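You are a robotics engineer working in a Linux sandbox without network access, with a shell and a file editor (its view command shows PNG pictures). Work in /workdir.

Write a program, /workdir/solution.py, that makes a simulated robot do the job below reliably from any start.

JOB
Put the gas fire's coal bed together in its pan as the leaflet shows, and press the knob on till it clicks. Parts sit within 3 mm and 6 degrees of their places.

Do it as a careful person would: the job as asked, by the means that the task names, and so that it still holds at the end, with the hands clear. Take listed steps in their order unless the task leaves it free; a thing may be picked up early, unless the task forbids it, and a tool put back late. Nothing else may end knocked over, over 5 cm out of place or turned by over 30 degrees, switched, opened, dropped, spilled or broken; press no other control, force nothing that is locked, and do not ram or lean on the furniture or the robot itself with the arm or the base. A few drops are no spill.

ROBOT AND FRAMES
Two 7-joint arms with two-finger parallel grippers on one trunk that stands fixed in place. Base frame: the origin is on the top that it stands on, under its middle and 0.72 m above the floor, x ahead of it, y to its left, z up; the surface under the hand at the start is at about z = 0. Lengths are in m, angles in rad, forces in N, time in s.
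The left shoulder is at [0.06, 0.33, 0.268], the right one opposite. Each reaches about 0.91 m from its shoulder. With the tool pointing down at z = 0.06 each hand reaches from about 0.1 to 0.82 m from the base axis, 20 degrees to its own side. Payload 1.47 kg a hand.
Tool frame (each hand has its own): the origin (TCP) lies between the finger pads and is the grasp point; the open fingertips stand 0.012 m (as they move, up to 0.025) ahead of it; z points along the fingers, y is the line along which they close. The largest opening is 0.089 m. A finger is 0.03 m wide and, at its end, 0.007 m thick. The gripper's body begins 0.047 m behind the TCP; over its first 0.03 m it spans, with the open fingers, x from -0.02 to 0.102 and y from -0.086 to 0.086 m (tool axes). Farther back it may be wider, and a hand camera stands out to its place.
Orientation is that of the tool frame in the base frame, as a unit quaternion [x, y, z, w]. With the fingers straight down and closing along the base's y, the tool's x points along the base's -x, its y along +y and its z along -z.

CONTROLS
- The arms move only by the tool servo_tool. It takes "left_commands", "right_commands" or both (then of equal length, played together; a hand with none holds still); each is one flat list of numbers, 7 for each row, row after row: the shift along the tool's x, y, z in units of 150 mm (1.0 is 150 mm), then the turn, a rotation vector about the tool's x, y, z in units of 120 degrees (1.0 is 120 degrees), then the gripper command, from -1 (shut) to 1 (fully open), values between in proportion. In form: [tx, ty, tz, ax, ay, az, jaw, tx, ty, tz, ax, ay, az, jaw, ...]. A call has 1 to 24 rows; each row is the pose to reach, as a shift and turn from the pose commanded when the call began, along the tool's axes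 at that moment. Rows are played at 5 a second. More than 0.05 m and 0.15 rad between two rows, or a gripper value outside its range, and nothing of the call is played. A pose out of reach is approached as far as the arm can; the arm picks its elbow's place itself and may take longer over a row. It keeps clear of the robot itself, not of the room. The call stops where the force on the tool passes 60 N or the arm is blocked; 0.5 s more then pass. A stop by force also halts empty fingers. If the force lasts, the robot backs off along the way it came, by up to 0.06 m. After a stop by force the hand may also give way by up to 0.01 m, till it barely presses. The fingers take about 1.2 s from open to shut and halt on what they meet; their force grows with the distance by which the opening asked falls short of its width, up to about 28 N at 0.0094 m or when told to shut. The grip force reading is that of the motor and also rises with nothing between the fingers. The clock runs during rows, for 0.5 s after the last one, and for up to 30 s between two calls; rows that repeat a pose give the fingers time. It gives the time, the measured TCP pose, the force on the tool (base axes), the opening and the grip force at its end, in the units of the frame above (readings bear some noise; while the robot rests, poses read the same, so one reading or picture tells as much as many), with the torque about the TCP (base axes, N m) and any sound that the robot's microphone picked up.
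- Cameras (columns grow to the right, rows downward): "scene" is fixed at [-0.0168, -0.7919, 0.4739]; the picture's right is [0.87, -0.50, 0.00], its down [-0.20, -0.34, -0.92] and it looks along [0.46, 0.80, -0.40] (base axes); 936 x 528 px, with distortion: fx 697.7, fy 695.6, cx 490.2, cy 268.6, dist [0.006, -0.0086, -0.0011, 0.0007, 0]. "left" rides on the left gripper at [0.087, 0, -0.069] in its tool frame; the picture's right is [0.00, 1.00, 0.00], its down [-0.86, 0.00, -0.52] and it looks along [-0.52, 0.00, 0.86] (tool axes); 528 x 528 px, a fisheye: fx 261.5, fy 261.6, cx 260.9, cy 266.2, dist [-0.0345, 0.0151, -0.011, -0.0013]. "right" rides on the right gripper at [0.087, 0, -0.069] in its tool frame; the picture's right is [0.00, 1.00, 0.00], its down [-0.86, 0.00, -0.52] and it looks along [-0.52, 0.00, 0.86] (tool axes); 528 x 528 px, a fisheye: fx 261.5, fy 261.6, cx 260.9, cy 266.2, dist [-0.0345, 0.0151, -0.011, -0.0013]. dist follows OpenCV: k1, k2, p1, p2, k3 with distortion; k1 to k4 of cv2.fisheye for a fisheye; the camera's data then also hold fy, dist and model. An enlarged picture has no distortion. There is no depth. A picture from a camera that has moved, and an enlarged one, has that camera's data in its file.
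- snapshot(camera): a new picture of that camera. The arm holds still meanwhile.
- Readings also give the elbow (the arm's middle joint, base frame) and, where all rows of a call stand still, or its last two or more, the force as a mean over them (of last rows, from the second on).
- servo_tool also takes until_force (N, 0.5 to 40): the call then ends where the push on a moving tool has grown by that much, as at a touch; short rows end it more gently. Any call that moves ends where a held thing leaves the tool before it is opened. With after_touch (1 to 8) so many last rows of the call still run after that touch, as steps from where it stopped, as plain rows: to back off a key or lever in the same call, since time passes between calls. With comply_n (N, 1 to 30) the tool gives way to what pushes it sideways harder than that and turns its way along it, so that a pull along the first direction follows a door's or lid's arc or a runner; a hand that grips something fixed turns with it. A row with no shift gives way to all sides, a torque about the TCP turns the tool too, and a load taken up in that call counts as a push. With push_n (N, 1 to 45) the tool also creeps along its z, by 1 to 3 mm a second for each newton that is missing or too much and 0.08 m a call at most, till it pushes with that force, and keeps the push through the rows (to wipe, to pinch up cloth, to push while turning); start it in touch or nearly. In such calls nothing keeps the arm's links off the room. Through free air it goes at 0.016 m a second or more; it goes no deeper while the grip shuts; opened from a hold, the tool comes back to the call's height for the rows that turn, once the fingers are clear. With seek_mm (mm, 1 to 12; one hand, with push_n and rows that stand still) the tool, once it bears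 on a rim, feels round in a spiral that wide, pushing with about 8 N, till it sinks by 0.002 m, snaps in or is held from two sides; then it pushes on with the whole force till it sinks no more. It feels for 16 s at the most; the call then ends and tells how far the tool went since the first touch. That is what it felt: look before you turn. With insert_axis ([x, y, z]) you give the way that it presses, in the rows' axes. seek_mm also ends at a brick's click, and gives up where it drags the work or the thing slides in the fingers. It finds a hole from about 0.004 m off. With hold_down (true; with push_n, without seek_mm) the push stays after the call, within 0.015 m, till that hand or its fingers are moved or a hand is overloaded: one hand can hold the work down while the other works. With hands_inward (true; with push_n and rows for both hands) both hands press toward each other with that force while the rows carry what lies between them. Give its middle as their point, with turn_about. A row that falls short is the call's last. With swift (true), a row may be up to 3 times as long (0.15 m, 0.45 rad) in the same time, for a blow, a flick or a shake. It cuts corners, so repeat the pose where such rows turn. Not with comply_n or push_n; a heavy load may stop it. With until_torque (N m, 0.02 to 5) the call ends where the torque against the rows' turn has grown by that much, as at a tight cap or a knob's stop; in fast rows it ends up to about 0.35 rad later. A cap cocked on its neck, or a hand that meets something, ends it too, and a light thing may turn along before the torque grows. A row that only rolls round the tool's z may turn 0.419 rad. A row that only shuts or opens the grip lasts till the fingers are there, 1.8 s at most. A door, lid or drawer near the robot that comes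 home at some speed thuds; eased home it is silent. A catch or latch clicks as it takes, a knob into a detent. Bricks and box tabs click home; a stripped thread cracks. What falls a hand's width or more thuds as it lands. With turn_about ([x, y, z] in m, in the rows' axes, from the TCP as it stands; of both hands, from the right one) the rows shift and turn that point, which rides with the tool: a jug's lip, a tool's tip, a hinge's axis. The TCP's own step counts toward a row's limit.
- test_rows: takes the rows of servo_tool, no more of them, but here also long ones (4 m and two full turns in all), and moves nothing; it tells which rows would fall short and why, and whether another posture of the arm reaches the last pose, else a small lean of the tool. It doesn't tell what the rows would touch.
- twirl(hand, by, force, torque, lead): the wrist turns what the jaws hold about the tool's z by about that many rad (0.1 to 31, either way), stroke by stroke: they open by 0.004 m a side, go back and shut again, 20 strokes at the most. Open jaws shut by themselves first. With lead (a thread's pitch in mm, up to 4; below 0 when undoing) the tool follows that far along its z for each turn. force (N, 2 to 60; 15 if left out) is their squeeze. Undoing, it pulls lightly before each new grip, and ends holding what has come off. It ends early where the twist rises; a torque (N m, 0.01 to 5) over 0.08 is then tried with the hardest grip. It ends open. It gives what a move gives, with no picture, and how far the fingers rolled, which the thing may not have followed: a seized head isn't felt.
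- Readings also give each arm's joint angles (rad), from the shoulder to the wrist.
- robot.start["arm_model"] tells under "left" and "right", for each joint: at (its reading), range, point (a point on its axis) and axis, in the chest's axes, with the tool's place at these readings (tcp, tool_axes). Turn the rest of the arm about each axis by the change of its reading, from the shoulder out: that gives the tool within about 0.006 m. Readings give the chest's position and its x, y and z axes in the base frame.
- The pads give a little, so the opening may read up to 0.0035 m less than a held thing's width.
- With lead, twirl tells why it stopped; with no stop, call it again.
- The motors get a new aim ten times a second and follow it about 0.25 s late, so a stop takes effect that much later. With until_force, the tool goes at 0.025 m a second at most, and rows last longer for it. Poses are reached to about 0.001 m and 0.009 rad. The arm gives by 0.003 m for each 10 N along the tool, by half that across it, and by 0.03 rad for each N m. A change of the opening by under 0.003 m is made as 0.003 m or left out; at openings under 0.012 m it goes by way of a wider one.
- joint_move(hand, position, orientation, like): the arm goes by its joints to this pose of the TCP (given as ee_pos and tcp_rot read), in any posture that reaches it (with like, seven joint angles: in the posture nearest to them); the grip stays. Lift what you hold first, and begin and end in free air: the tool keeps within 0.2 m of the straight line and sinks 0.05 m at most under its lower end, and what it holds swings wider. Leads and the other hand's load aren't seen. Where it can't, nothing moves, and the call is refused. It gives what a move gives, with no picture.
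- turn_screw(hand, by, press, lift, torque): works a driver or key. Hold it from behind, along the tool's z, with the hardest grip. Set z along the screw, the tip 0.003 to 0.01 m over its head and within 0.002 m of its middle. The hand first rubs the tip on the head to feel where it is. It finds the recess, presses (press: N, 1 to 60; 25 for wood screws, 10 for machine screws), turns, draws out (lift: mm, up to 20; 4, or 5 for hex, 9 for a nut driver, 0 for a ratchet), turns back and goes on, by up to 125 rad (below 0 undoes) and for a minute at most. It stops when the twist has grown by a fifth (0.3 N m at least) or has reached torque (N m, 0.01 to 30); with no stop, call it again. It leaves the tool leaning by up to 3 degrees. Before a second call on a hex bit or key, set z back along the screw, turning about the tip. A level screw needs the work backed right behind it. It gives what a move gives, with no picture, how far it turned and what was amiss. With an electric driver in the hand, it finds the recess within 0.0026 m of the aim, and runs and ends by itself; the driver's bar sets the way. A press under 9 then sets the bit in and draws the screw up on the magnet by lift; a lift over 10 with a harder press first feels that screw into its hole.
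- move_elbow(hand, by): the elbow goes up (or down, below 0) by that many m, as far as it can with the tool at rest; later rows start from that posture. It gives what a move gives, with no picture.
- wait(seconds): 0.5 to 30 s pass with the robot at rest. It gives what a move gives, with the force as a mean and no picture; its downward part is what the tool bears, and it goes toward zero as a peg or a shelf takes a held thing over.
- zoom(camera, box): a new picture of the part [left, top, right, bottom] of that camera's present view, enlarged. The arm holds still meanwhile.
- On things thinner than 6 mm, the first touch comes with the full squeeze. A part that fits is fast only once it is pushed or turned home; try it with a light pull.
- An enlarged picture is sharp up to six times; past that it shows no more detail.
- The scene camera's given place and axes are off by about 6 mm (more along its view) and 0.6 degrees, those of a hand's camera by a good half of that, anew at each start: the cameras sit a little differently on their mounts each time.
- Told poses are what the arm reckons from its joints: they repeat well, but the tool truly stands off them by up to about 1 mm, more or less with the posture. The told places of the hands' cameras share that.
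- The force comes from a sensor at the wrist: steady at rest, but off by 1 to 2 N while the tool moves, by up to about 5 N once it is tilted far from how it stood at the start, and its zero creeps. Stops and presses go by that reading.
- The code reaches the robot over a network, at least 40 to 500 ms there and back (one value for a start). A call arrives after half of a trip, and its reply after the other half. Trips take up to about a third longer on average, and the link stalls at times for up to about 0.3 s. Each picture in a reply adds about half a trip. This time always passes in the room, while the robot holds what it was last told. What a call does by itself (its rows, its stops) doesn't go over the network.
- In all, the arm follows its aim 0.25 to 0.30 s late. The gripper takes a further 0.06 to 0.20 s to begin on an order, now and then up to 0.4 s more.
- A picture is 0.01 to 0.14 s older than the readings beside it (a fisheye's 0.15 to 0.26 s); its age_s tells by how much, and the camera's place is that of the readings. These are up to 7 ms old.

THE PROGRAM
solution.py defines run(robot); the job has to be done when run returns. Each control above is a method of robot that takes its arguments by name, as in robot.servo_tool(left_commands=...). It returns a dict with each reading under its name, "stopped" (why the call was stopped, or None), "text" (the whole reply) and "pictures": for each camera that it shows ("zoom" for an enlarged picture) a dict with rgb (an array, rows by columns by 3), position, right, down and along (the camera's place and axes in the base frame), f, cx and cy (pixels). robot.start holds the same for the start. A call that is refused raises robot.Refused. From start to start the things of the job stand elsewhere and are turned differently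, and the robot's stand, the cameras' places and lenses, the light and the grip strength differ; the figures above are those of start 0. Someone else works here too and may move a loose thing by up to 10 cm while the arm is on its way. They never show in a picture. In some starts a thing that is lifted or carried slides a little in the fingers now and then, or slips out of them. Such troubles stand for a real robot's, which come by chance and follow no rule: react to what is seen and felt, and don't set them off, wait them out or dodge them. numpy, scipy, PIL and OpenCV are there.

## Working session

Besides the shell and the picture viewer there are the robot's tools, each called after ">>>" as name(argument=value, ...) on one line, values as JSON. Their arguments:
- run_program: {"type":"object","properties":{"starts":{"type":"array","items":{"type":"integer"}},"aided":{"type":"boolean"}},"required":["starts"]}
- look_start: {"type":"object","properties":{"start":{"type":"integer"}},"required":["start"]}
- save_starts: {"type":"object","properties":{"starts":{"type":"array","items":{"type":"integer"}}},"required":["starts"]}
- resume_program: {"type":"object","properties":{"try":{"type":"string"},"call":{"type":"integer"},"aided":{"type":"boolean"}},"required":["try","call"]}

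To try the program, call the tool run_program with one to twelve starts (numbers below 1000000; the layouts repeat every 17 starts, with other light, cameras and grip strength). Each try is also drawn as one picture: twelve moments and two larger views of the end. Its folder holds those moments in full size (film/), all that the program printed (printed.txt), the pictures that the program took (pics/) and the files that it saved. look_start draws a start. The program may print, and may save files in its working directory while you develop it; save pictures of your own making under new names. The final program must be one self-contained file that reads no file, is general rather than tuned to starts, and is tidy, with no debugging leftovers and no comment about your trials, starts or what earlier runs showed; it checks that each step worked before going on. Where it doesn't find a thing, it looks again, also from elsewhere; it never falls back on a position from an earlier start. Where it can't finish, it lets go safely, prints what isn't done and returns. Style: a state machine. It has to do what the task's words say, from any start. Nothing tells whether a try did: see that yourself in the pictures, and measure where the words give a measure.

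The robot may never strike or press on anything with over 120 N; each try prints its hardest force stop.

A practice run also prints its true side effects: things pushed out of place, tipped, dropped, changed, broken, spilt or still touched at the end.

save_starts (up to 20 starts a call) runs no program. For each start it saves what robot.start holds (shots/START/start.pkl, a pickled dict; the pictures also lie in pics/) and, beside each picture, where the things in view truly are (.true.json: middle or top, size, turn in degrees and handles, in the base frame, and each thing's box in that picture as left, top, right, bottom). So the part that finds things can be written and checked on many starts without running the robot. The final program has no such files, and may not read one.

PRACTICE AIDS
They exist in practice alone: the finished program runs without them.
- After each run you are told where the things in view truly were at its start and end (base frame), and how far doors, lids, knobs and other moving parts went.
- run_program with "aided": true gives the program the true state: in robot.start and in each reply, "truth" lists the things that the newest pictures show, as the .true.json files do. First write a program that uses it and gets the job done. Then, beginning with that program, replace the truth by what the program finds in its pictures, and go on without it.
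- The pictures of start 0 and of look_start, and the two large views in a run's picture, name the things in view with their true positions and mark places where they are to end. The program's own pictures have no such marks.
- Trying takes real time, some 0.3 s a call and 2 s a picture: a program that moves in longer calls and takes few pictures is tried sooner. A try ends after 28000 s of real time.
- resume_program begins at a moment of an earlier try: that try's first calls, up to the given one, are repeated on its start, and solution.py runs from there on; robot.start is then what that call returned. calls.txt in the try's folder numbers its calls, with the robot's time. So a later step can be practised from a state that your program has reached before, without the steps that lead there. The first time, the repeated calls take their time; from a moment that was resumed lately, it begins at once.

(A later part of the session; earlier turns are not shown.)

>>> run_program(starts=[1003,2001,2002,2003,2004,2005,2006,2007,2008,2009,2010,2011], aided=true)

```text
start 1003: the program ran to its end; ended at 1105 s after 637 calls; force stops 0; side effects: none; picture: runs/044_start1003/film.png
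truly, at the start (base frame, m): burner pan middle [0.352, 0.175, 0.029], turned -90.0 degrees; burner plaque middle [0.28, 0.391, 0.013], turned 5.0 degrees; coal support middle [0.326, 0.517, 0.025], turned 1.0 degrees; moulded coal middle [0.554, 0.004, 0.021], turned -82.0 degrees; moulded coal middle [0.515, -0.075, 0.021], turned 14.0 degrees; moulded coal middle [0.612, -0.206, 0.021], turned 86.0 degrees; side cheek middle [0.28, -0.318, 0.058], turned -66.0 degrees; side cheek middle [0.304, -0.373, 0.058], turned -66.0 degrees; brass fret middle [0.405, -0.153, 0.044], turned -83.0 degrees; valve knob middle [0.161, 0.267, 0.011], turned -156.0 degrees; gas fire leaflet middle [0.576, 0.269, 0.132], turned -81.0 degrees; fret stand middle [0.405, -0.153, 0.011], turned -83.0 degrees; cheek rack middle [0.292, -0.346, 0.011], turned -66.0 degrees
truly, at the end (base frame, m): burner pan middle [0.352, 0.175, 0.029], turned -90.0 degrees; burner plaque middle [0.334, 0.145, 0.037], turned -91.0 degrees; coal support middle [0.394, 0.144, 0.049], turned -90.0 degrees; moulded coal middle [0.393, 0.208, 0.087], turned -90.0 degrees; moulded coal middle [0.393, 0.145, 0.087], turned -90.0 degrees; moulded coal middle [0.393, 0.08, 0.087], turned -94.0 degrees; side cheek middle [0.369, 0.267, 0.068], turned -91.0 degrees; side cheek middle [0.367, 0.023, 0.068], turned -91.0 degrees; brass fret middle [0.286, 0.145, 0.054], turned -90.0 degrees; valve knob middle [0.308, 0.324, 0.055], turned -23.0 degrees; verandah post middle [0.281, 0.758, 0.079], turned -82.0 degrees; short pine tree middle [0.358, 0.753, 0.075], turned -82.0 degrees; cedar slat middle [0.4, -0.709, 0.076], turned -82.0 degrees; cedar slat middle [0.445, -0.703, 0.076], turned -82.0 degrees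; fretwork beam middle [0.208, 0.819, 0.03], turned -82.0 degrees; cedar slat middle [0.49, -0.697, 0.076], turned -82.0 degrees
The coal bed is laid and the knob has clicked on.

start 2001: the program ran to its end; ended at 851 s after 546 calls; force stops 0; side effects: none; picture: runs/044_start2001/film.png
truly, at the start (base frame, m): burner pan middle [0.335, 0.28, 0.02], turned -99.0 degrees; burner plaque middle [0.248, 0.502, 0.004], turned 6.0 degrees; coal support middle [0.266, 0.573, 0.016], turned 1.0 degrees; moulded coal middle [0.473, 0.027, 0.012], turned -79.0 degrees; moulded coal middle [0.437, -0.044, 0.012], turned 9.0 degrees; moulded coal middle [0.482, -0.123, 0.012], turned 32.0 degrees; side cheek middle [0.122, -0.158, 0.049], turned -83.0 degrees; side cheek middle [0.129, -0.217, 0.049], turned -83.0 degrees; brass fret middle [0.358, -0.111, 0.035], turned -81.0 degrees; valve knob middle [0.103, 0.409, 0.002], turned 158.0 degrees; fret stand middle [0.358, -0.111, 0.002], turned -81.0 degrees; gas fire leaflet middle [0.571, 0.293, 0.123], turned -86.0 degrees
truly, at the end (base frame, m): burner pan middle [0.335, 0.28, 0.02], turned -99.0 degrees; burner plaque middle [0.313, 0.253, 0.028], turned -99.0 degrees; coal support middle [0.373, 0.244, 0.04], turned -99.0 degrees; moulded coal middle [0.382, 0.308, 0.078], turned -98.0 degrees; moulded coal middle [0.363, 0.181, 0.078], turned -100.0 degrees; moulded coal middle [0.373, 0.244, 0.078], turned -98.0 degrees; side cheek middle [0.365, 0.368, 0.059], turned -99.0 degrees; side cheek middle [0.328, 0.127, 0.059], turned -99.0 degrees; brass fret middle [0.265, 0.26, 0.045], turned -99.0 degrees; valve knob middle [0.313, 0.433, 0.046], turned 113.0 degrees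; cedar slat middle [0.326, -0.615, 0.067], turned -86.0 degrees; cedar slat middle [0.371, -0.611, 0.067], turned -86.0 degrees; cedar slat middle [0.416, -0.608, 0.067], turned -86.0 degrees; cedar slat middle [0.461, -0.605, 0.067], turned -86.0 degrees; slat rack middle [0.416, -0.608, 0.005], turned -86.0 degrees; verandah post middle [0.291, 0.857, 0.07], turned -86.0 degrees
The coal bed is laid and the knob has clicked on.

start 2002: the program ran to its end; ended at 1033 s after 632 calls; force stops 0; side effects: none; picture: runs/044_start2002/film.png
truly, at the start (base frame, m): burner pan middle [0.347, 0.287, 0.019], turned -85.0 degrees; burner plaque middle [0.258, 0.529, 0.003], turned 3.0 degrees; coal support middle [0.358, 0.668, 0.015], turned 5.0 degrees; moulded coal middle [0.545, 0.064, 0.011], turned -105.0 degrees; moulded coal middle [0.564, -0.014, 0.011], turned -30.0 degrees; moulded coal middle [0.537, -0.112, 0.011], turned 91.0 degrees; side cheek middle [0.15, -0.052, 0.048], turned -55.0 degrees; side cheek middle [0.184, -0.101, 0.048], turned -55.0 degrees; brass fret middle [0.412, -0.059, 0.035], turned -86.0 degrees; valve knob middle [0.155, 0.34, 0.001], turned -180.0 degrees; fret stand middle [0.412, -0.059, 0.001], turned -86.0 degrees; verandah post middle [0.368, 0.888, 0.069], turned -88.0 degrees; short pine tree middle [0.444, 0.877, 0.066], turned -88.0 degrees; fretwork beam middle [0.3, 0.956, 0.02], turned -88.0 degrees; verandah post middle [0.365, 0.958, 0.069], turned -88.0 degrees; cheek rack middle [0.167, -0.077, 0.001], turned -55.0 degrees
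truly, at the end (base frame, m): burner pan middle [0.346, 0.287, 0.019], turned -84.0 degrees; burner plaque middle [0.331, 0.255, 0.027], turned -84.0 degrees; coal support middle [0.391, 0.261, 0.039], turned -84.0 degrees; moulded coal middle [0.39, 0.261, 0.077], turned -85.0 degrees; moulded coal middle [0.385, 0.324, 0.077], turned -85.0 degrees; moulded coal middle [0.399, 0.197, 0.077], turned -80.0 degrees; side cheek middle [0.377, 0.137, 0.058], turned -85.0 degrees; side cheek middle [0.353, 0.379, 0.058], turned -84.0 degrees; brass fret middle [0.283, 0.25, 0.045], turned -84.0 degrees; valve knob middle [0.286, 0.429, 0.045], turned 179.0 degrees; cedar slat middle [0.356, -0.583, 0.067], turned -88.0 degrees; cedar slat middle [0.401, -0.581, 0.067], turned -88.0 degrees; cedar slat middle [0.446, -0.58, 0.067], turned -88.0 degrees; cedar slat middle [0.491, -0.578, 0.067], turned -88.0 degrees; slat rack middle [0.446, -0.58, 0.004], turned -88.0 degrees; cedar slat middle [0.536, -0.576, 0.067], turned -88.0 degrees
The coal bed is laid and the knob has clicked on.

start 2003: the program ran to its end; ended at 894 s after 587 calls; force stops 0; side effects: none; picture: runs/044_start2003/film.png
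truly, at the start (base frame, m): burner pan middle [0.426, 0.06, 0.028], turned -87.0 degrees; burner plaque middle [0.305, 0.298, 0.012], turned -10.0 degrees; coal support middle [0.279, 0.416, 0.024], turned -22.0 degrees; moulded coal middle [0.523, -0.199, 0.02], turned -96.0 degrees; moulded coal middle [0.469, -0.266, 0.02], turned -24.0 degrees; moulded coal middle [0.566, -0.329, 0.02], turned 48.0 degrees; side cheek middle [0.259, -0.352, 0.057], turned -101.0 degrees; side cheek middle [0.248, -0.411, 0.057], turned -101.0 degrees; brass fret middle [0.387, -0.271, 0.044], turned -95.0 degrees; valve knob middle [0.229, 0.164, 0.01], turned 153.0 degrees; fret stand middle [0.387, -0.271, 0.01], turned -95.0 degrees; gas fire leaflet middle [0.646, 0.042, 0.132], turned -94.0 degrees; cheek rack middle [0.253, -0.381, 0.01], turned -101.0 degrees
truly, at the end (base frame, m): burner pan middle [0.426, 0.06, 0.028], turned -87.0 degrees; burner plaque middle [0.41, 0.029, 0.036], turned -87.0 degrees; coal support middle [0.469, 0.032, 0.048], turned -87.0 degrees; moulded coal middle [0.472, -0.032, 0.086], turned -87.0 degrees; moulded coal middle [0.469, 0.032, 0.086], turned -88.0 degrees; moulded coal middle [0.466, 0.095, 0.086], turned -88.0 degrees; side cheek middle [0.437, 0.153, 0.067], turned -87.0 degrees; side cheek middle [0.45, -0.091, 0.067], turned -87.0 degrees; brass fret middle [0.361, 0.026, 0.054], turned -87.0 degrees; valve knob middle [0.373, 0.205, 0.054], turned -156.0 degrees; cedar slat middle [0.274, -0.804, 0.076], turned -94.0 degrees; verandah post middle [0.452, 0.658, 0.078], turned -94.0 degrees; cedar slat middle [0.319, -0.807, 0.076], turned -94.0 degrees; cedar slat middle [0.364, -0.81, 0.076], turned -94.0 degrees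; fretwork beam middle [0.392, 0.732, 0.029], turned -94.0 degrees; verandah post middle [0.457, 0.727, 0.078], turned -94.0 degrees
The coal bed is laid and the knob has clicked on.

start 2004: the program ran to its end; ended at 836 s after 533 calls; force stops 0; side effects: none; picture: runs/044_start2004/film.png
truly, at the start (base frame, m): burner pan middle [0.347, 0.107, 0.025], turned -91.0 degrees; burner plaque middle [0.283, 0.363, 0.009], turned 2.0 degrees; coal support middle [0.356, 0.472, 0.021], turned 3.0 degrees; moulded coal middle [0.478, -0.109, 0.017], turned -103.0 degrees; moulded coal middle [0.575, -0.159, 0.017], turned -49.0 degrees; moulded coal middle [0.473, -0.313, 0.017], turned 83.0 degrees; side cheek middle [0.313, -0.384, 0.054], turned -87.0 degrees; side cheek middle [0.316, -0.444, 0.054], turned -87.0 degrees; brass fret middle [0.359, -0.214, 0.041], turned -94.0 degrees; valve knob middle [0.212, 0.231, 0.007], turned -177.0 degrees; gas fire leaflet middle [0.608, 0.158, 0.129], turned -94.0 degrees; fret stand middle [0.359, -0.214, 0.007], turned -94.0 degrees; cheek rack middle [0.315, -0.414, 0.007], turned -87.0 degrees
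truly, at the end (base frame, m): burner pan middle [0.347, 0.107, 0.025], turned -91.0 degrees; burner plaque middle [0.329, 0.076, 0.033], turned -91.0 degrees; coal support middle [0.389, 0.076, 0.045], turned -91.0 degrees; moulded coal middle [0.389, 0.075, 0.083], turned -90.0 degrees; moulded coal middle [0.39, 0.139, 0.083], turned -92.0 degrees; moulded coal middle [0.389, 0.011, 0.083], turned -92.0 degrees; side cheek middle [0.364, 0.198, 0.064], turned -91.0 degrees; side cheek middle [0.362, -0.046, 0.064], turned -90.0 degrees; brass fret middle [0.28, 0.077, 0.051], turned -91.0 degrees; valve knob middle [0.303, 0.255, 0.051], turned 149.0 degrees; cedar slat middle [0.256, -0.775, 0.073], turned -93.0 degrees; cedar slat middle [0.301, -0.777, 0.073], turned -93.0 degrees; verandah post middle [0.41, 0.689, 0.075], turned -93.0 degrees; cedar slat middle [0.346, -0.78, 0.073], turned -93.0 degrees; verandah post middle [0.414, 0.759, 0.075], turned -93.0 degrees; cedar slat middle [0.391, -0.782, 0.073], turned -93.0 degrees
The coal bed is laid and the knob has clicked on.

start 2005: the program ran to its end; ended at 829 s after 500 calls; force stops 0; side effects: none; picture: runs/044_start2005/film.png
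truly, at the start (base frame, m): burner pan middle [0.38, 0.289, 0.02], turned -97.0 degrees; burner plaque middle [0.28, 0.535, 0.004], turned -4.0 degrees; coal support middle [0.304, 0.664, 0.016], turned 35.0 degrees; moulded coal middle [0.497, 0.058, 0.013], turned -83.0 degrees; moulded coal middle [0.501, -0.008, 0.013], turned 2.0 degrees; moulded coal middle [0.506, -0.098, 0.013], turned 81.0 degrees; side cheek middle [0.209, -0.028, 0.049], turned -120.0 degrees; side cheek middle [0.179, -0.08, 0.049], turned -120.0 degrees; brass fret middle [0.379, -0.07, 0.036], turned -90.0 degrees; valve knob middle [0.217, 0.306, 0.002], turned -140.0 degrees; fret stand middle [0.379, -0.07, 0.002], turned -90.0 degrees; gas fire leaflet middle [0.624, 0.332, 0.124], turned -90.0 degrees; cheek rack middle [0.194, -0.054, 0.002], turned -120.0 degrees
truly, at the end (base frame, m): burner pan middle [0.38, 0.289, 0.02], turned -97.0 degrees; burner plaque middle [0.359, 0.262, 0.028], turned -97.0 degrees; coal support middle [0.418, 0.254, 0.04], turned -97.0 degrees; moulded coal middle [0.417, 0.255, 0.079], turned -97.0 degrees; moulded coal middle [0.426, 0.319, 0.079], turned -97.0 degrees; moulded coal middle [0.41, 0.19, 0.079], turned -98.0 degrees; side cheek middle [0.406, 0.378, 0.059], turned -97.0 degrees; side cheek middle [0.378, 0.136, 0.059], turned -96.0 degrees; brass fret middle [0.311, 0.266, 0.046], turned -97.0 degrees; valve knob middle [0.352, 0.441, 0.046], turned 2.0 degrees; cedar slat middle [0.323, -0.584, 0.068], turned -90.0 degrees; cedar slat middle [0.368, -0.584, 0.068], turned -90.0 degrees; cedar slat middle [0.413, -0.584, 0.068], turned -90.0 degrees; cedar slat middle [0.458, -0.584, 0.068], turned -90.0 degrees; slat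 rack middle [0.413, -0.584, 0.005], turned -90.0 degrees; cedar slat middle [0.503, -0.584, 0.068], turned -90.0 degrees
The coal bed is laid and the knob has clicked on.

start 2006: the program ran to its end; ended at 901 s after 540 calls; force stops 0; side effects: none; picture: runs/044_start2006/film.png
truly, at the start (base frame, m): burner pan middle [0.352, 0.175, 0.029], turned -90.0 degrees; burner plaque middle [0.28, 0.391, 0.013], turned 5.0 degrees; coal support middle [0.326, 0.517, 0.025], turned 1.0 degrees; moulded coal middle [0.554, 0.003, 0.021], turned -82.0 degrees; moulded coal middle [0.515, -0.075, 0.021], turned 14.0 degrees; moulded coal middle [0.612, -0.206, 0.021], turned 86.0 degrees; side cheek middle [0.28, -0.318, 0.058], turned -66.0 degrees; side cheek middle [0.304, -0.373, 0.058], turned -66.0 degrees; brass fret middle [0.405, -0.153, 0.044], turned -83.0 degrees; valve knob middle [0.161, 0.267, 0.011], turned -156.0 degrees; gas fire leaflet middle [0.576, 0.269, 0.132], turned -81.0 degrees; fret stand middle [0.405, -0.153, 0.011], turned -83.0 degrees; cheek rack middle [0.292, -0.346, 0.011], turned -66.0 degrees
truly, at the end (base frame, m): burner pan middle [0.352, 0.175, 0.029], turned -90.0 degrees; burner plaque middle [0.334, 0.145, 0.037], turned -90.0 degrees; coal support middle [0.394, 0.144, 0.049], turned -90.0 degrees; moulded coal middle [0.396, 0.208, 0.087], turned -90.0 degrees; moulded coal middle [0.395, 0.144, 0.087], turned -91.0 degrees; moulded coal middle [0.395, 0.079, 0.087], turned -91.0 degrees; side cheek middle [0.369, 0.267, 0.068], turned -91.0 degrees; side cheek middle [0.367, 0.023, 0.068], turned -91.0 degrees; brass fret middle [0.285, 0.146, 0.054], turned -90.0 degrees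; valve knob middle [0.308, 0.323, 0.055], turned -32.0 degrees; verandah post middle [0.282, 0.758, 0.079], turned -82.0 degrees; short pine tree middle [0.358, 0.753, 0.075], turned -82.0 degrees; cedar slat middle [0.4, -0.709, 0.076], turned -82.0 degrees; verandah post middle [0.272, 0.827, 0.079], turned -82.0 degrees; cedar slat middle [0.445, -0.703, 0.076], turned -82.0 degrees; cedar slat middle [0.489, -0.698, 0.076], turned -82.0 degrees
The coal bed is laid and the knob has clicked on.

start 2007: the program ran to its end; ended at 904 s after 565 calls; force stops 0; side effects: none; picture: runs/044_start2007/film.png
truly, at the start (base frame, m): burner pan middle [0.394, 0.24, 0.021], turned -96.0 degrees; burner plaque middle [0.462, 0.488, 0.005], turned -4.0 degrees; coal support middle [0.416, 0.583, 0.017], turned -17.0 degrees; moulded coal middle [0.486, -0.014, 0.013], turned -101.0 degrees; moulded coal middle [0.464, -0.09, 0.013], turned -9.0 degrees; moulded coal middle [0.474, -0.184, 0.013], turned 65.0 degrees; side cheek middle [0.161, -0.084, 0.05], turned -122.0 degrees; side cheek middle [0.129, -0.135, 0.05], turned -122.0 degrees; brass fret middle [0.387, -0.089, 0.036], turned -100.0 degrees; valve knob middle [0.197, 0.348, 0.003], turned 150.0 degrees; fret stand middle [0.387, -0.089, 0.003], turned -100.0 degrees; gas fire leaflet middle [0.66, 0.131, 0.124], turned -100.0 degrees; short pine tree middle [0.605, 0.797, 0.067], turned -99.0 degrees
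truly, at the end (base frame, m): burner pan middle [0.393, 0.24, 0.021], turned -96.0 degrees; burner plaque middle [0.373, 0.212, 0.029], turned -96.0 degrees; coal support middle [0.433, 0.206, 0.041], turned -96.0 degrees; moulded coal middle [0.432, 0.206, 0.079], turned -94.0 degrees; moulded coal middle [0.438, 0.27, 0.079], turned -95.0 degrees; moulded coal middle [0.427, 0.142, 0.079], turned -94.0 degrees; side cheek middle [0.419, 0.33, 0.06], turned -96.0 degrees; side cheek middle [0.394, 0.088, 0.06], turned -96.0 degrees; brass fret middle [0.325, 0.217, 0.046], turned -95.0 degrees; valve knob middle [0.363, 0.392, 0.047], turned 160.0 degrees; cedar slat middle [0.237, -0.618, 0.069], turned -99.0 degrees; cedar slat middle [0.281, -0.625, 0.069], turned -99.0 degrees; cedar slat middle [0.326, -0.632, 0.069], turned -99.0 degrees; cedar slat middle [0.37, -0.639, 0.069], turned -99.0 degrees; cedar slat middle [0.415, -0.646, 0.069], turned -99.0 degrees; slat rack middle [0.326, -0.632, 0.006], turned -99.0 degrees
The coal bed is laid and the knob has clicked on.

start 2008: the program ran to its end; ended at 875 s after 506 calls; force stops 0; side effects: none; picture: runs/044_start2008/film.png
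truly, at the start (base frame, m): burner pan middle [0.371, 0.121, 0.021], turned -81.0 degrees; burner plaque middle [0.297, 0.357, 0.005], turned 21.0 degrees; coal support middle [0.243, 0.451, 0.017], turned 13.0 degrees; moulded coal middle [0.552, -0.107, 0.013], turned -82.0 degrees; moulded coal middle [0.513, -0.193, 0.013], turned -4.0 degrees; moulded coal middle [0.57, -0.259, 0.013], turned 26.0 degrees; side cheek middle [0.251, -0.376, 0.05], turned -62.0 degrees; side cheek middle [0.279, -0.429, 0.05], turned -62.0 degrees; brass fret middle [0.43, -0.232, 0.036], turned -79.0 degrees; valve knob middle [0.198, 0.258, 0.003], turned -148.0 degrees; fret stand middle [0.43, -0.232, 0.003], turned -79.0 degrees; gas fire leaflet middle [0.591, 0.162, 0.124], turned -89.0 degrees; cheek rack middle [0.265, -0.403, 0.003], turned -62.0 degrees
truly, at the end (base frame, m): burner pan middle [0.37, 0.122, 0.021], turned -81.0 degrees; burner plaque middle [0.358, 0.089, 0.029], turned -81.0 degrees; coal support middle [0.416, 0.1, 0.041], turned -81.0 degrees; moulded coal middle [0.406, 0.162, 0.079], turned -81.0 degrees; moulded coal middle [0.415, 0.099, 0.079], turned -81.0 degrees; moulded coal middle [0.425, 0.037, 0.079], turned -81.0 degrees; side cheek middle [0.371, 0.216, 0.06], turned -81.0 degrees; side cheek middle [0.41, -0.025, 0.06], turned -81.0 degrees; brass fret middle [0.31, 0.082, 0.046], turned -81.0 degrees; valve knob middle [0.302, 0.261, 0.047], turned -73.0 degrees; short pine tree middle [0.397, 0.706, 0.067], turned -83.0 degrees; cedar slat middle [0.433, -0.756, 0.069], turned -83.0 degrees; cheek rack middle [0.265, -0.403, 0.003], turned -62.0 degrees; sale sign middle [0.386, 0.791, 0.037], turned -83.0 degrees; post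 rack middle [0.321, 0.782, 0.005], turned -83.0 degrees; cedar slat middle [0.478, -0.75, 0.069], turned -83.0 degrees
The coal bed is laid and the knob has clicked on.

start 2009: the program ran to its end; ended at 938 s after 500 calls; force stops 0; side effects: none; picture: runs/044_start2009/film.png
truly, at the start (base frame, m): burner pan middle [0.336, 0.118, 0.024], turned -97.0 degrees; burner plaque middle [0.326, 0.341, 0.008], turned -7.0 degrees; coal support middle [0.216, 0.455, 0.02], turned 6.0 degrees; moulded coal middle [0.481, -0.137, 0.016], turned -84.0 degrees; moulded coal middle [0.501, -0.217, 0.016], turned -1.0 degrees; moulded coal middle [0.517, -0.319, 0.016], turned 34.0 degrees; side cheek middle [0.204, -0.36, 0.053], turned -113.0 degrees; side cheek middle [0.181, -0.415, 0.053], turned -113.0 degrees; brass fret middle [0.343, -0.238, 0.04], turned -100.0 degrees; valve knob middle [0.214, 0.267, 0.006], turned -169.0 degrees; gas fire leaflet middle [0.598, 0.126, 0.128], turned -89.0 degrees; fret stand middle [0.343, -0.238, 0.006], turned -100.0 degrees; cheek rack middle [0.192, -0.388, 0.006], turned -113.0 degrees
truly, at the end (base frame, m): burner pan middle [0.335, 0.118, 0.024], turned -97.0 degrees; burner plaque middle [0.314, 0.09, 0.032], turned -97.0 degrees; coal support middle [0.373, 0.084, 0.044], turned -97.0 degrees; moulded coal middle [0.373, 0.083, 0.082], turned -99.0 degrees; moulded coal middle [0.38, 0.147, 0.082], turned -97.0 degrees; moulded coal middle [0.365, 0.021, 0.082], turned -97.0 degrees; side cheek middle [0.363, 0.208, 0.063], turned -97.0 degrees; side cheek middle [0.333, -0.034, 0.063], turned -97.0 degrees; brass fret middle [0.266, 0.097, 0.05], turned -97.0 degrees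; valve knob middle [0.309, 0.271, 0.05], turned 120.0 degrees; cedar slat middle [0.217, -0.756, 0.072], turned -96.0 degrees; cedar slat middle [0.262, -0.76, 0.072], turned -96.0 degrees; cedar slat middle [0.307, -0.765, 0.072], turned -96.0 degrees; cedar slat middle [0.351, -0.769, 0.072], turned -96.0 degrees; verandah post middle [0.439, 0.699, 0.074], turned -96.0 degrees; cedar slat middle [0.396, -0.774, 0.072], turned -96.0 degrees
The coal bed is laid and the knob has clicked on.

start 2010: the program ran to its end; ended at 855 s after 444 calls; force stops 0; side effects: none; picture: runs/044_start2010/film.png
truly, at the start (base frame, m): burner pan middle [0.441, 0.219, 0.025], turned -98.0 degrees; burner plaque middle [0.335, 0.487, 0.009], turned -11.0 degrees; coal support middle [0.449, 0.573, 0.021], turned -23.0 degrees; moulded coal middle [0.46, -0.018, 0.017], turned -100.0 degrees; moulded coal middle [0.455, -0.082, 0.017], turned -8.0 degrees; moulded coal middle [0.596, -0.106, 0.017], turned 44.0 degrees; side cheek middle [0.172, -0.07, 0.054], turned -84.0 degrees; side cheek middle [0.178, -0.13, 0.054], turned -84.0 degrees; brass fret middle [0.371, -0.113, 0.041], turned -98.0 degrees; valve knob middle [0.264, 0.323, 0.007], turned 137.0 degrees; fret stand middle [0.371, -0.113, 0.007], turned -98.0 degrees; gas fire leaflet middle [0.661, 0.227, 0.129], turned -97.0 degrees; cheek rack middle [0.175, -0.1, 0.007], turned -84.0 degrees
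truly, at the end (base frame, m): burner pan middle [0.441, 0.219, 0.025], turned -98.0 degrees; burner plaque middle [0.419, 0.192, 0.033], turned -98.0 degrees; coal support middle [0.478, 0.184, 0.045], turned -99.0 degrees; moulded coal middle [0.487, 0.247, 0.083], turned -99.0 degrees; moulded coal middle [0.477, 0.184, 0.083], turned -98.0 degrees; moulded coal middle [0.467, 0.121, 0.083], turned -99.0 degrees; side cheek middle [0.47, 0.307, 0.064], turned -98.0 degrees; side cheek middle [0.434, 0.067, 0.064], turned -98.0 degrees; brass fret middle [0.371, 0.199, 0.051], turned -98.0 degrees; valve knob middle [0.418, 0.372, 0.051], turned 130.0 degrees; cedar slat middle [0.225, -0.643, 0.073], turned -99.0 degrees; cedar slat middle [0.269, -0.65, 0.073], turned -99.0 degrees; cedar slat middle [0.313, -0.657, 0.073], turned -99.0 degrees; cedar slat middle [0.358, -0.663, 0.073], turned -99.0 degrees; cedar slat middle [0.402, -0.67, 0.073], turned -99.0 degrees; slat rack middle [0.313, -0.657, 0.01], turned -99.0 degrees
The coal bed is laid and the knob has clicked on.

start 2011: the program ran to its end; ended at 961 s after 524 calls; force stops 0; side effects: none; picture: runs/044_start2011/film.png
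truly, at the start (base frame, m): burner pan middle [0.426, -0.137, 0.02], turned -89.0 degrees; burner plaque middle [0.312, 0.112, 0.004], turned -9.0 degrees; coal support middle [0.253, 0.221, 0.016], turned -22.0 degrees; moulded coal middle [0.536, -0.374, 0.012], turned -83.0 degrees; moulded coal middle [0.465, -0.432, 0.012], turned -6.0 degrees; moulded coal middle [0.484, -0.534, 0.012], turned 27.0 degrees; side cheek middle [0.226, -0.52, 0.049], turned -86.0 degrees; side cheek middle [0.231, -0.58, 0.049], turned -86.0 degrees; brass fret middle [0.366, -0.482, 0.035], turned -96.0 degrees; valve knob middle [0.219, 0.0, 0.002], turned -167.0 degrees; fret stand middle [0.366, -0.482, 0.002], turned -96.0 degrees; gas fire leaflet middle [0.647, -0.104, 0.123], turned -94.0 degrees; cheek rack middle [0.228, -0.55, 0.002], turned -86.0 degrees
truly, at the end (base frame, m): burner pan middle [0.426, -0.138, 0.02], turned -89.0 degrees; burner plaque middle [0.409, -0.169, 0.028], turned -89.0 degrees; coal support middle [0.468, -0.167, 0.04], turned -89.0 degrees; moulded coal middle [0.466, -0.104, 0.078], turned -90.0 degrees; moulded coal middle [0.468, -0.166, 0.078], turned -87.0 degrees; moulded coal middle [0.469, -0.23, 0.078], turned -89.0 degrees; side cheek middle [0.44, -0.046, 0.059], turned -89.0 degrees; side cheek middle [0.445, -0.29, 0.059], turned -89.0 degrees; brass fret middle [0.361, -0.17, 0.045], turned -89.0 degrees; valve knob middle [0.378, 0.009, 0.046], turned -177.0 degrees; cheek rack middle [0.228, -0.55, 0.002], turned -86.0 degrees; fretwork beam middle [0.382, 0.542, 0.021], turned -94.0 degrees; verandah post middle [0.447, 0.538, 0.07], turned -94.0 degrees; verandah post middle [0.443, 0.468, 0.07], turned -94.0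 degrees; fret stand middle [0.365, -0.482, 0.002], turned -96.0 degrees; post rack middle [0.457, 0.537, 0.004], turned -94.0 degrees
The coal bed is laid and the knob has clicked on.
```

```bash
cd /workdir; python rep.py 044 > b1.txt; grep -v "push 45\|travel failed\|held 0.[7-9]" b1.txt | cut -c1-170 | head -60; grep -h "calib" runs/044*/dev.txt | grep -o "err.*\]" | tr '\n' ' '
```

```text
== 044_start1003 END ok calls 637 pics 128 t 1105 cpu 220  {'grasp': 11, 'insert': 10, 'lost': 1, 'look_again': 1, 'locate': 1, 'set_down': 1, 'press': 1}
   take_stock call 67 | closer cheek rack 0.46 at [ 290. -347. 9.] lean 0 err [-1.6 -1.3 -2.1] tilt 0/0 dyaw -0 call 86
   take_stock call 67 | closer side cheek 0.56 at [ 303. -373. 56.] lean 0 err [-1. 0. -2.1] tilt 0/0 dyaw -0 call 130
   take_stock call 67 | closer brass fret 0.54 at [ 404. -153. 43.] lean 0 err [-1. 0.1 -1.4] tilt 0/0 dyaw -0 call 150
   CHOSE valve knob | CHOSE valve knob right step None cost 2.8 lean 15 width 0.034 open 0.054
   carry valve knob | STOPPED call 207 stopped in row 12 (right hand): the held thing left the tool; the commanded pose is now the measured
   carry valve knob | not held 0.0
   carry valve knob | GOAL table 43.4 yaw -90 tilt 0
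   lost valve knob | TRUTH [([0.154, -0.042, 0.016], [0.034, 0.034, 0.022], 124.0, 86)]
   seek valve knob | closer valve knob 0.66 at [153. -43. 16.] lean 84 err [-1.2 -1.2 -0.1] tilt 84/86 dyaw -3 call 243
   seek valve knob | HUNT valve knob valve knob 0.66 at [153. -43. 16.] lean 84 err [-1.2 -1.2 -0.1] tilt 84/86 dyaw -3
   carry valve knob | GOAL table 48.5 yaw -1 tilt 19
== 044_start2001 END ok calls 546 pics 108 t 851 cpu 155  {'grasp': 9, 'insert': 11, 'look_again': 1, 'press': 1}
   approach moulded coa | recheck False err [-73.7 -8. -1.1] tilt 0/0 dyaw -0
   approach moulded coa | TRUTH [([0.473, 0.027, 0.012], [0.047, 0.047, 0.042], -79.0, 0), ([0.511, -0.036, 0.012], [0.047, 0.047, 0.042], 10.0, 0), ([0.482, -0.123, 0.01
   seek moulded coal | HUNT moulded coal moulded coal 0.95 at [511. -37. 11.] lean 0 err [ 0.1 -0.7 -1.1] tilt 0/0 dyaw -0
== 044_start2002 END ok calls 632 pics 127 t 1033 cpu 187  {'grasp': 11, 'insert': 9, 'lost': 1, 'look_again': 1, 'locate': 1, 'set_down': 1, 'press': 1}
   CHOSE valve knob | CHOSE valve knob left step None cost 8.2 lean 25 width 0.034 open 0.054
   carry valve knob | GOAL table 44.3 yaw 25 tilt 0
   carry burner plaque | STOPPED call 245 stopped in row 12 (left hand): the held thing left the tool; the commanded pose is now the measured
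   carry burner plaque | not held 0.0
   lost burner plaque | TRUTH [([0.361, 0.477, 0.008], [0.2, 0.038, 0.026], -19.0, 5)]
   seek burner plaque | closer burner plaque 0.76 at [361. 476. 8.] lean 5 err [-0.3 -0.5 -0.3] tilt 5/5 dyaw -0 call 282
   seek burner plaque | HUNT burner plaque burner plaque 0.76 at [361. 476. 8.] lean 5 err [-0.3 -0.5 -0.3] tilt 5/5 dyaw -0
== 044_start2003 END ok calls 587 pics 121 t 894 cpu 150  {'grasp': 9, 'insert': 16, 'press': 1}
   take_stock call 67 | closer side cheek 0.58 at [ 258. -352. 56.] lean 0 err [-0.9 -0.2 -0.9] tilt 0/0 dyaw 0 call 139
   take_stock call 67 | closer brass fret 0.57 at [ 386. -271. 43.] lean 0 err [-0.6 -0.3 -1.3] tilt 0/0 dyaw -1 call 160
   insert side cheek | -> release miss 3
== 044_start2004 END ok calls 533 pics 106 t 836 cpu 146  {'grasp': 9, 'insert': 14, 'press': 1}
   take_stock call 66 | closer cheek rack 0.58 at [ 315. -414. 6.] lean 0 err [-0.5 0.1 -1.4] tilt 0/0 dyaw -0 call 85
   insert valve knob | -> release miss 5
== 044_start2005 END ok calls 500 pics 105 t 829 cpu 157  {'grasp': 9, 'insert': 9, 'press': 1}
   take_stock call 66 | closer cheek rack 0.59 at [193. -53. 1.] lean 0 err [-0.6 1. -1.3] tilt 0/0 dyaw -0 call 92
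== 044_start2006 END ok calls 540 pics 105 t 901 cpu 153  {'grasp': 10, 'insert': 11, 'locate': 1, 'set_down': 1, 'press': 1}
   take_stock call 67 | closer cheek rack 0.57 at [ 291. -345. 10.] lean 0 err [-0.9 0.6 -1.4] tilt 0/0 dyaw -0 call 86
   CHOSE valve knob | CHOSE valve knob right step None cost 3.0 lean 15 width 0.034 open 0.054
   carry valve knob | GOAL table 43.4 yaw 120 tilt 0
== 044_start2007 END ok calls 565 pics 101 t 904 cpu 150  {'grasp': 9, 'insert': 10, 'press': 1}
   take_stock call 68 | closer cheek rack 0.58 at [ 144. -110. 2.] lean 0 err [-1.3 0. -1.5] tilt 0/0 dyaw -0 call 84
== 044_start2008 END ok calls 506 pics 98 t 875 cpu 146  {'grasp': 9, 'insert': 9, 'press': 1}
   take_stock call 67 | closer cheek rack 0.59 at [ 265. -402. 2.] lean 0 err [-0.4 0.9 -1. ] tilt 0/0 dyaw -0 call 86
== 044_start2009 END ok calls 500 pics 101 t 938 cpu 151  {'grasp': 9, 'insert': 10, 'press': 1}
== 044_start2010 END ok calls 444 pics 88 t 855 cpu 130  {'grasp': 9, 'insert': 9, 'press': 1}
== 044_start2011 END ok calls 524 pics 107 t 961 cpu 137  {'grasp': 9, 'insert': 10, 'press': 1}
   take_stock call 67 | closer cheek rack 0.56 at [ 227. -549. 1.] lean 0 err [-0.9 0.6 -1.1] tilt 0/0 dyaw -0 call 96
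err [-1.2 -1.4 -3.5] err [ 0.  -0.2 -2.4] err [ 0.1  0.1 -1.7] err [ 0.7 -0.3 -1.6] err [-0.5 -0.3 -1.2] err [-0.9 -0.3 -1.1] err [-0.5 -0.9 -2.1] err [-0.1 -0.4 -1.3] err [ 0.1 -0.7 -1.5] err [-0.2 -0.3 -1.7] err [-0.2  0.1 -0.9] err [-0.8  0.4 -1.6] err [-0.7  0.5 -1.9] err [-0.3  0.2 -1.8] err [-0.3 -0.3 -1.9] err [-0.2  0.1 -1.8] err [-0.5  1.1 -1.4] err [-0.5  0.6 -1.4] err [-0.  -0.2 -0.2] err [-0.5 -0.1 -0.5] err [-0.4  0.  -2. ] err [-0.7 -0.  -2.1] err [-0.8 -2.1 -2.4] err [ 0.3 -0.8 -1.5] 
```

```bash
cd /workdir && cp -r src src_v6 && cp final.py solution.py && cp final.py final_045.py
```

```text
(no output)
```

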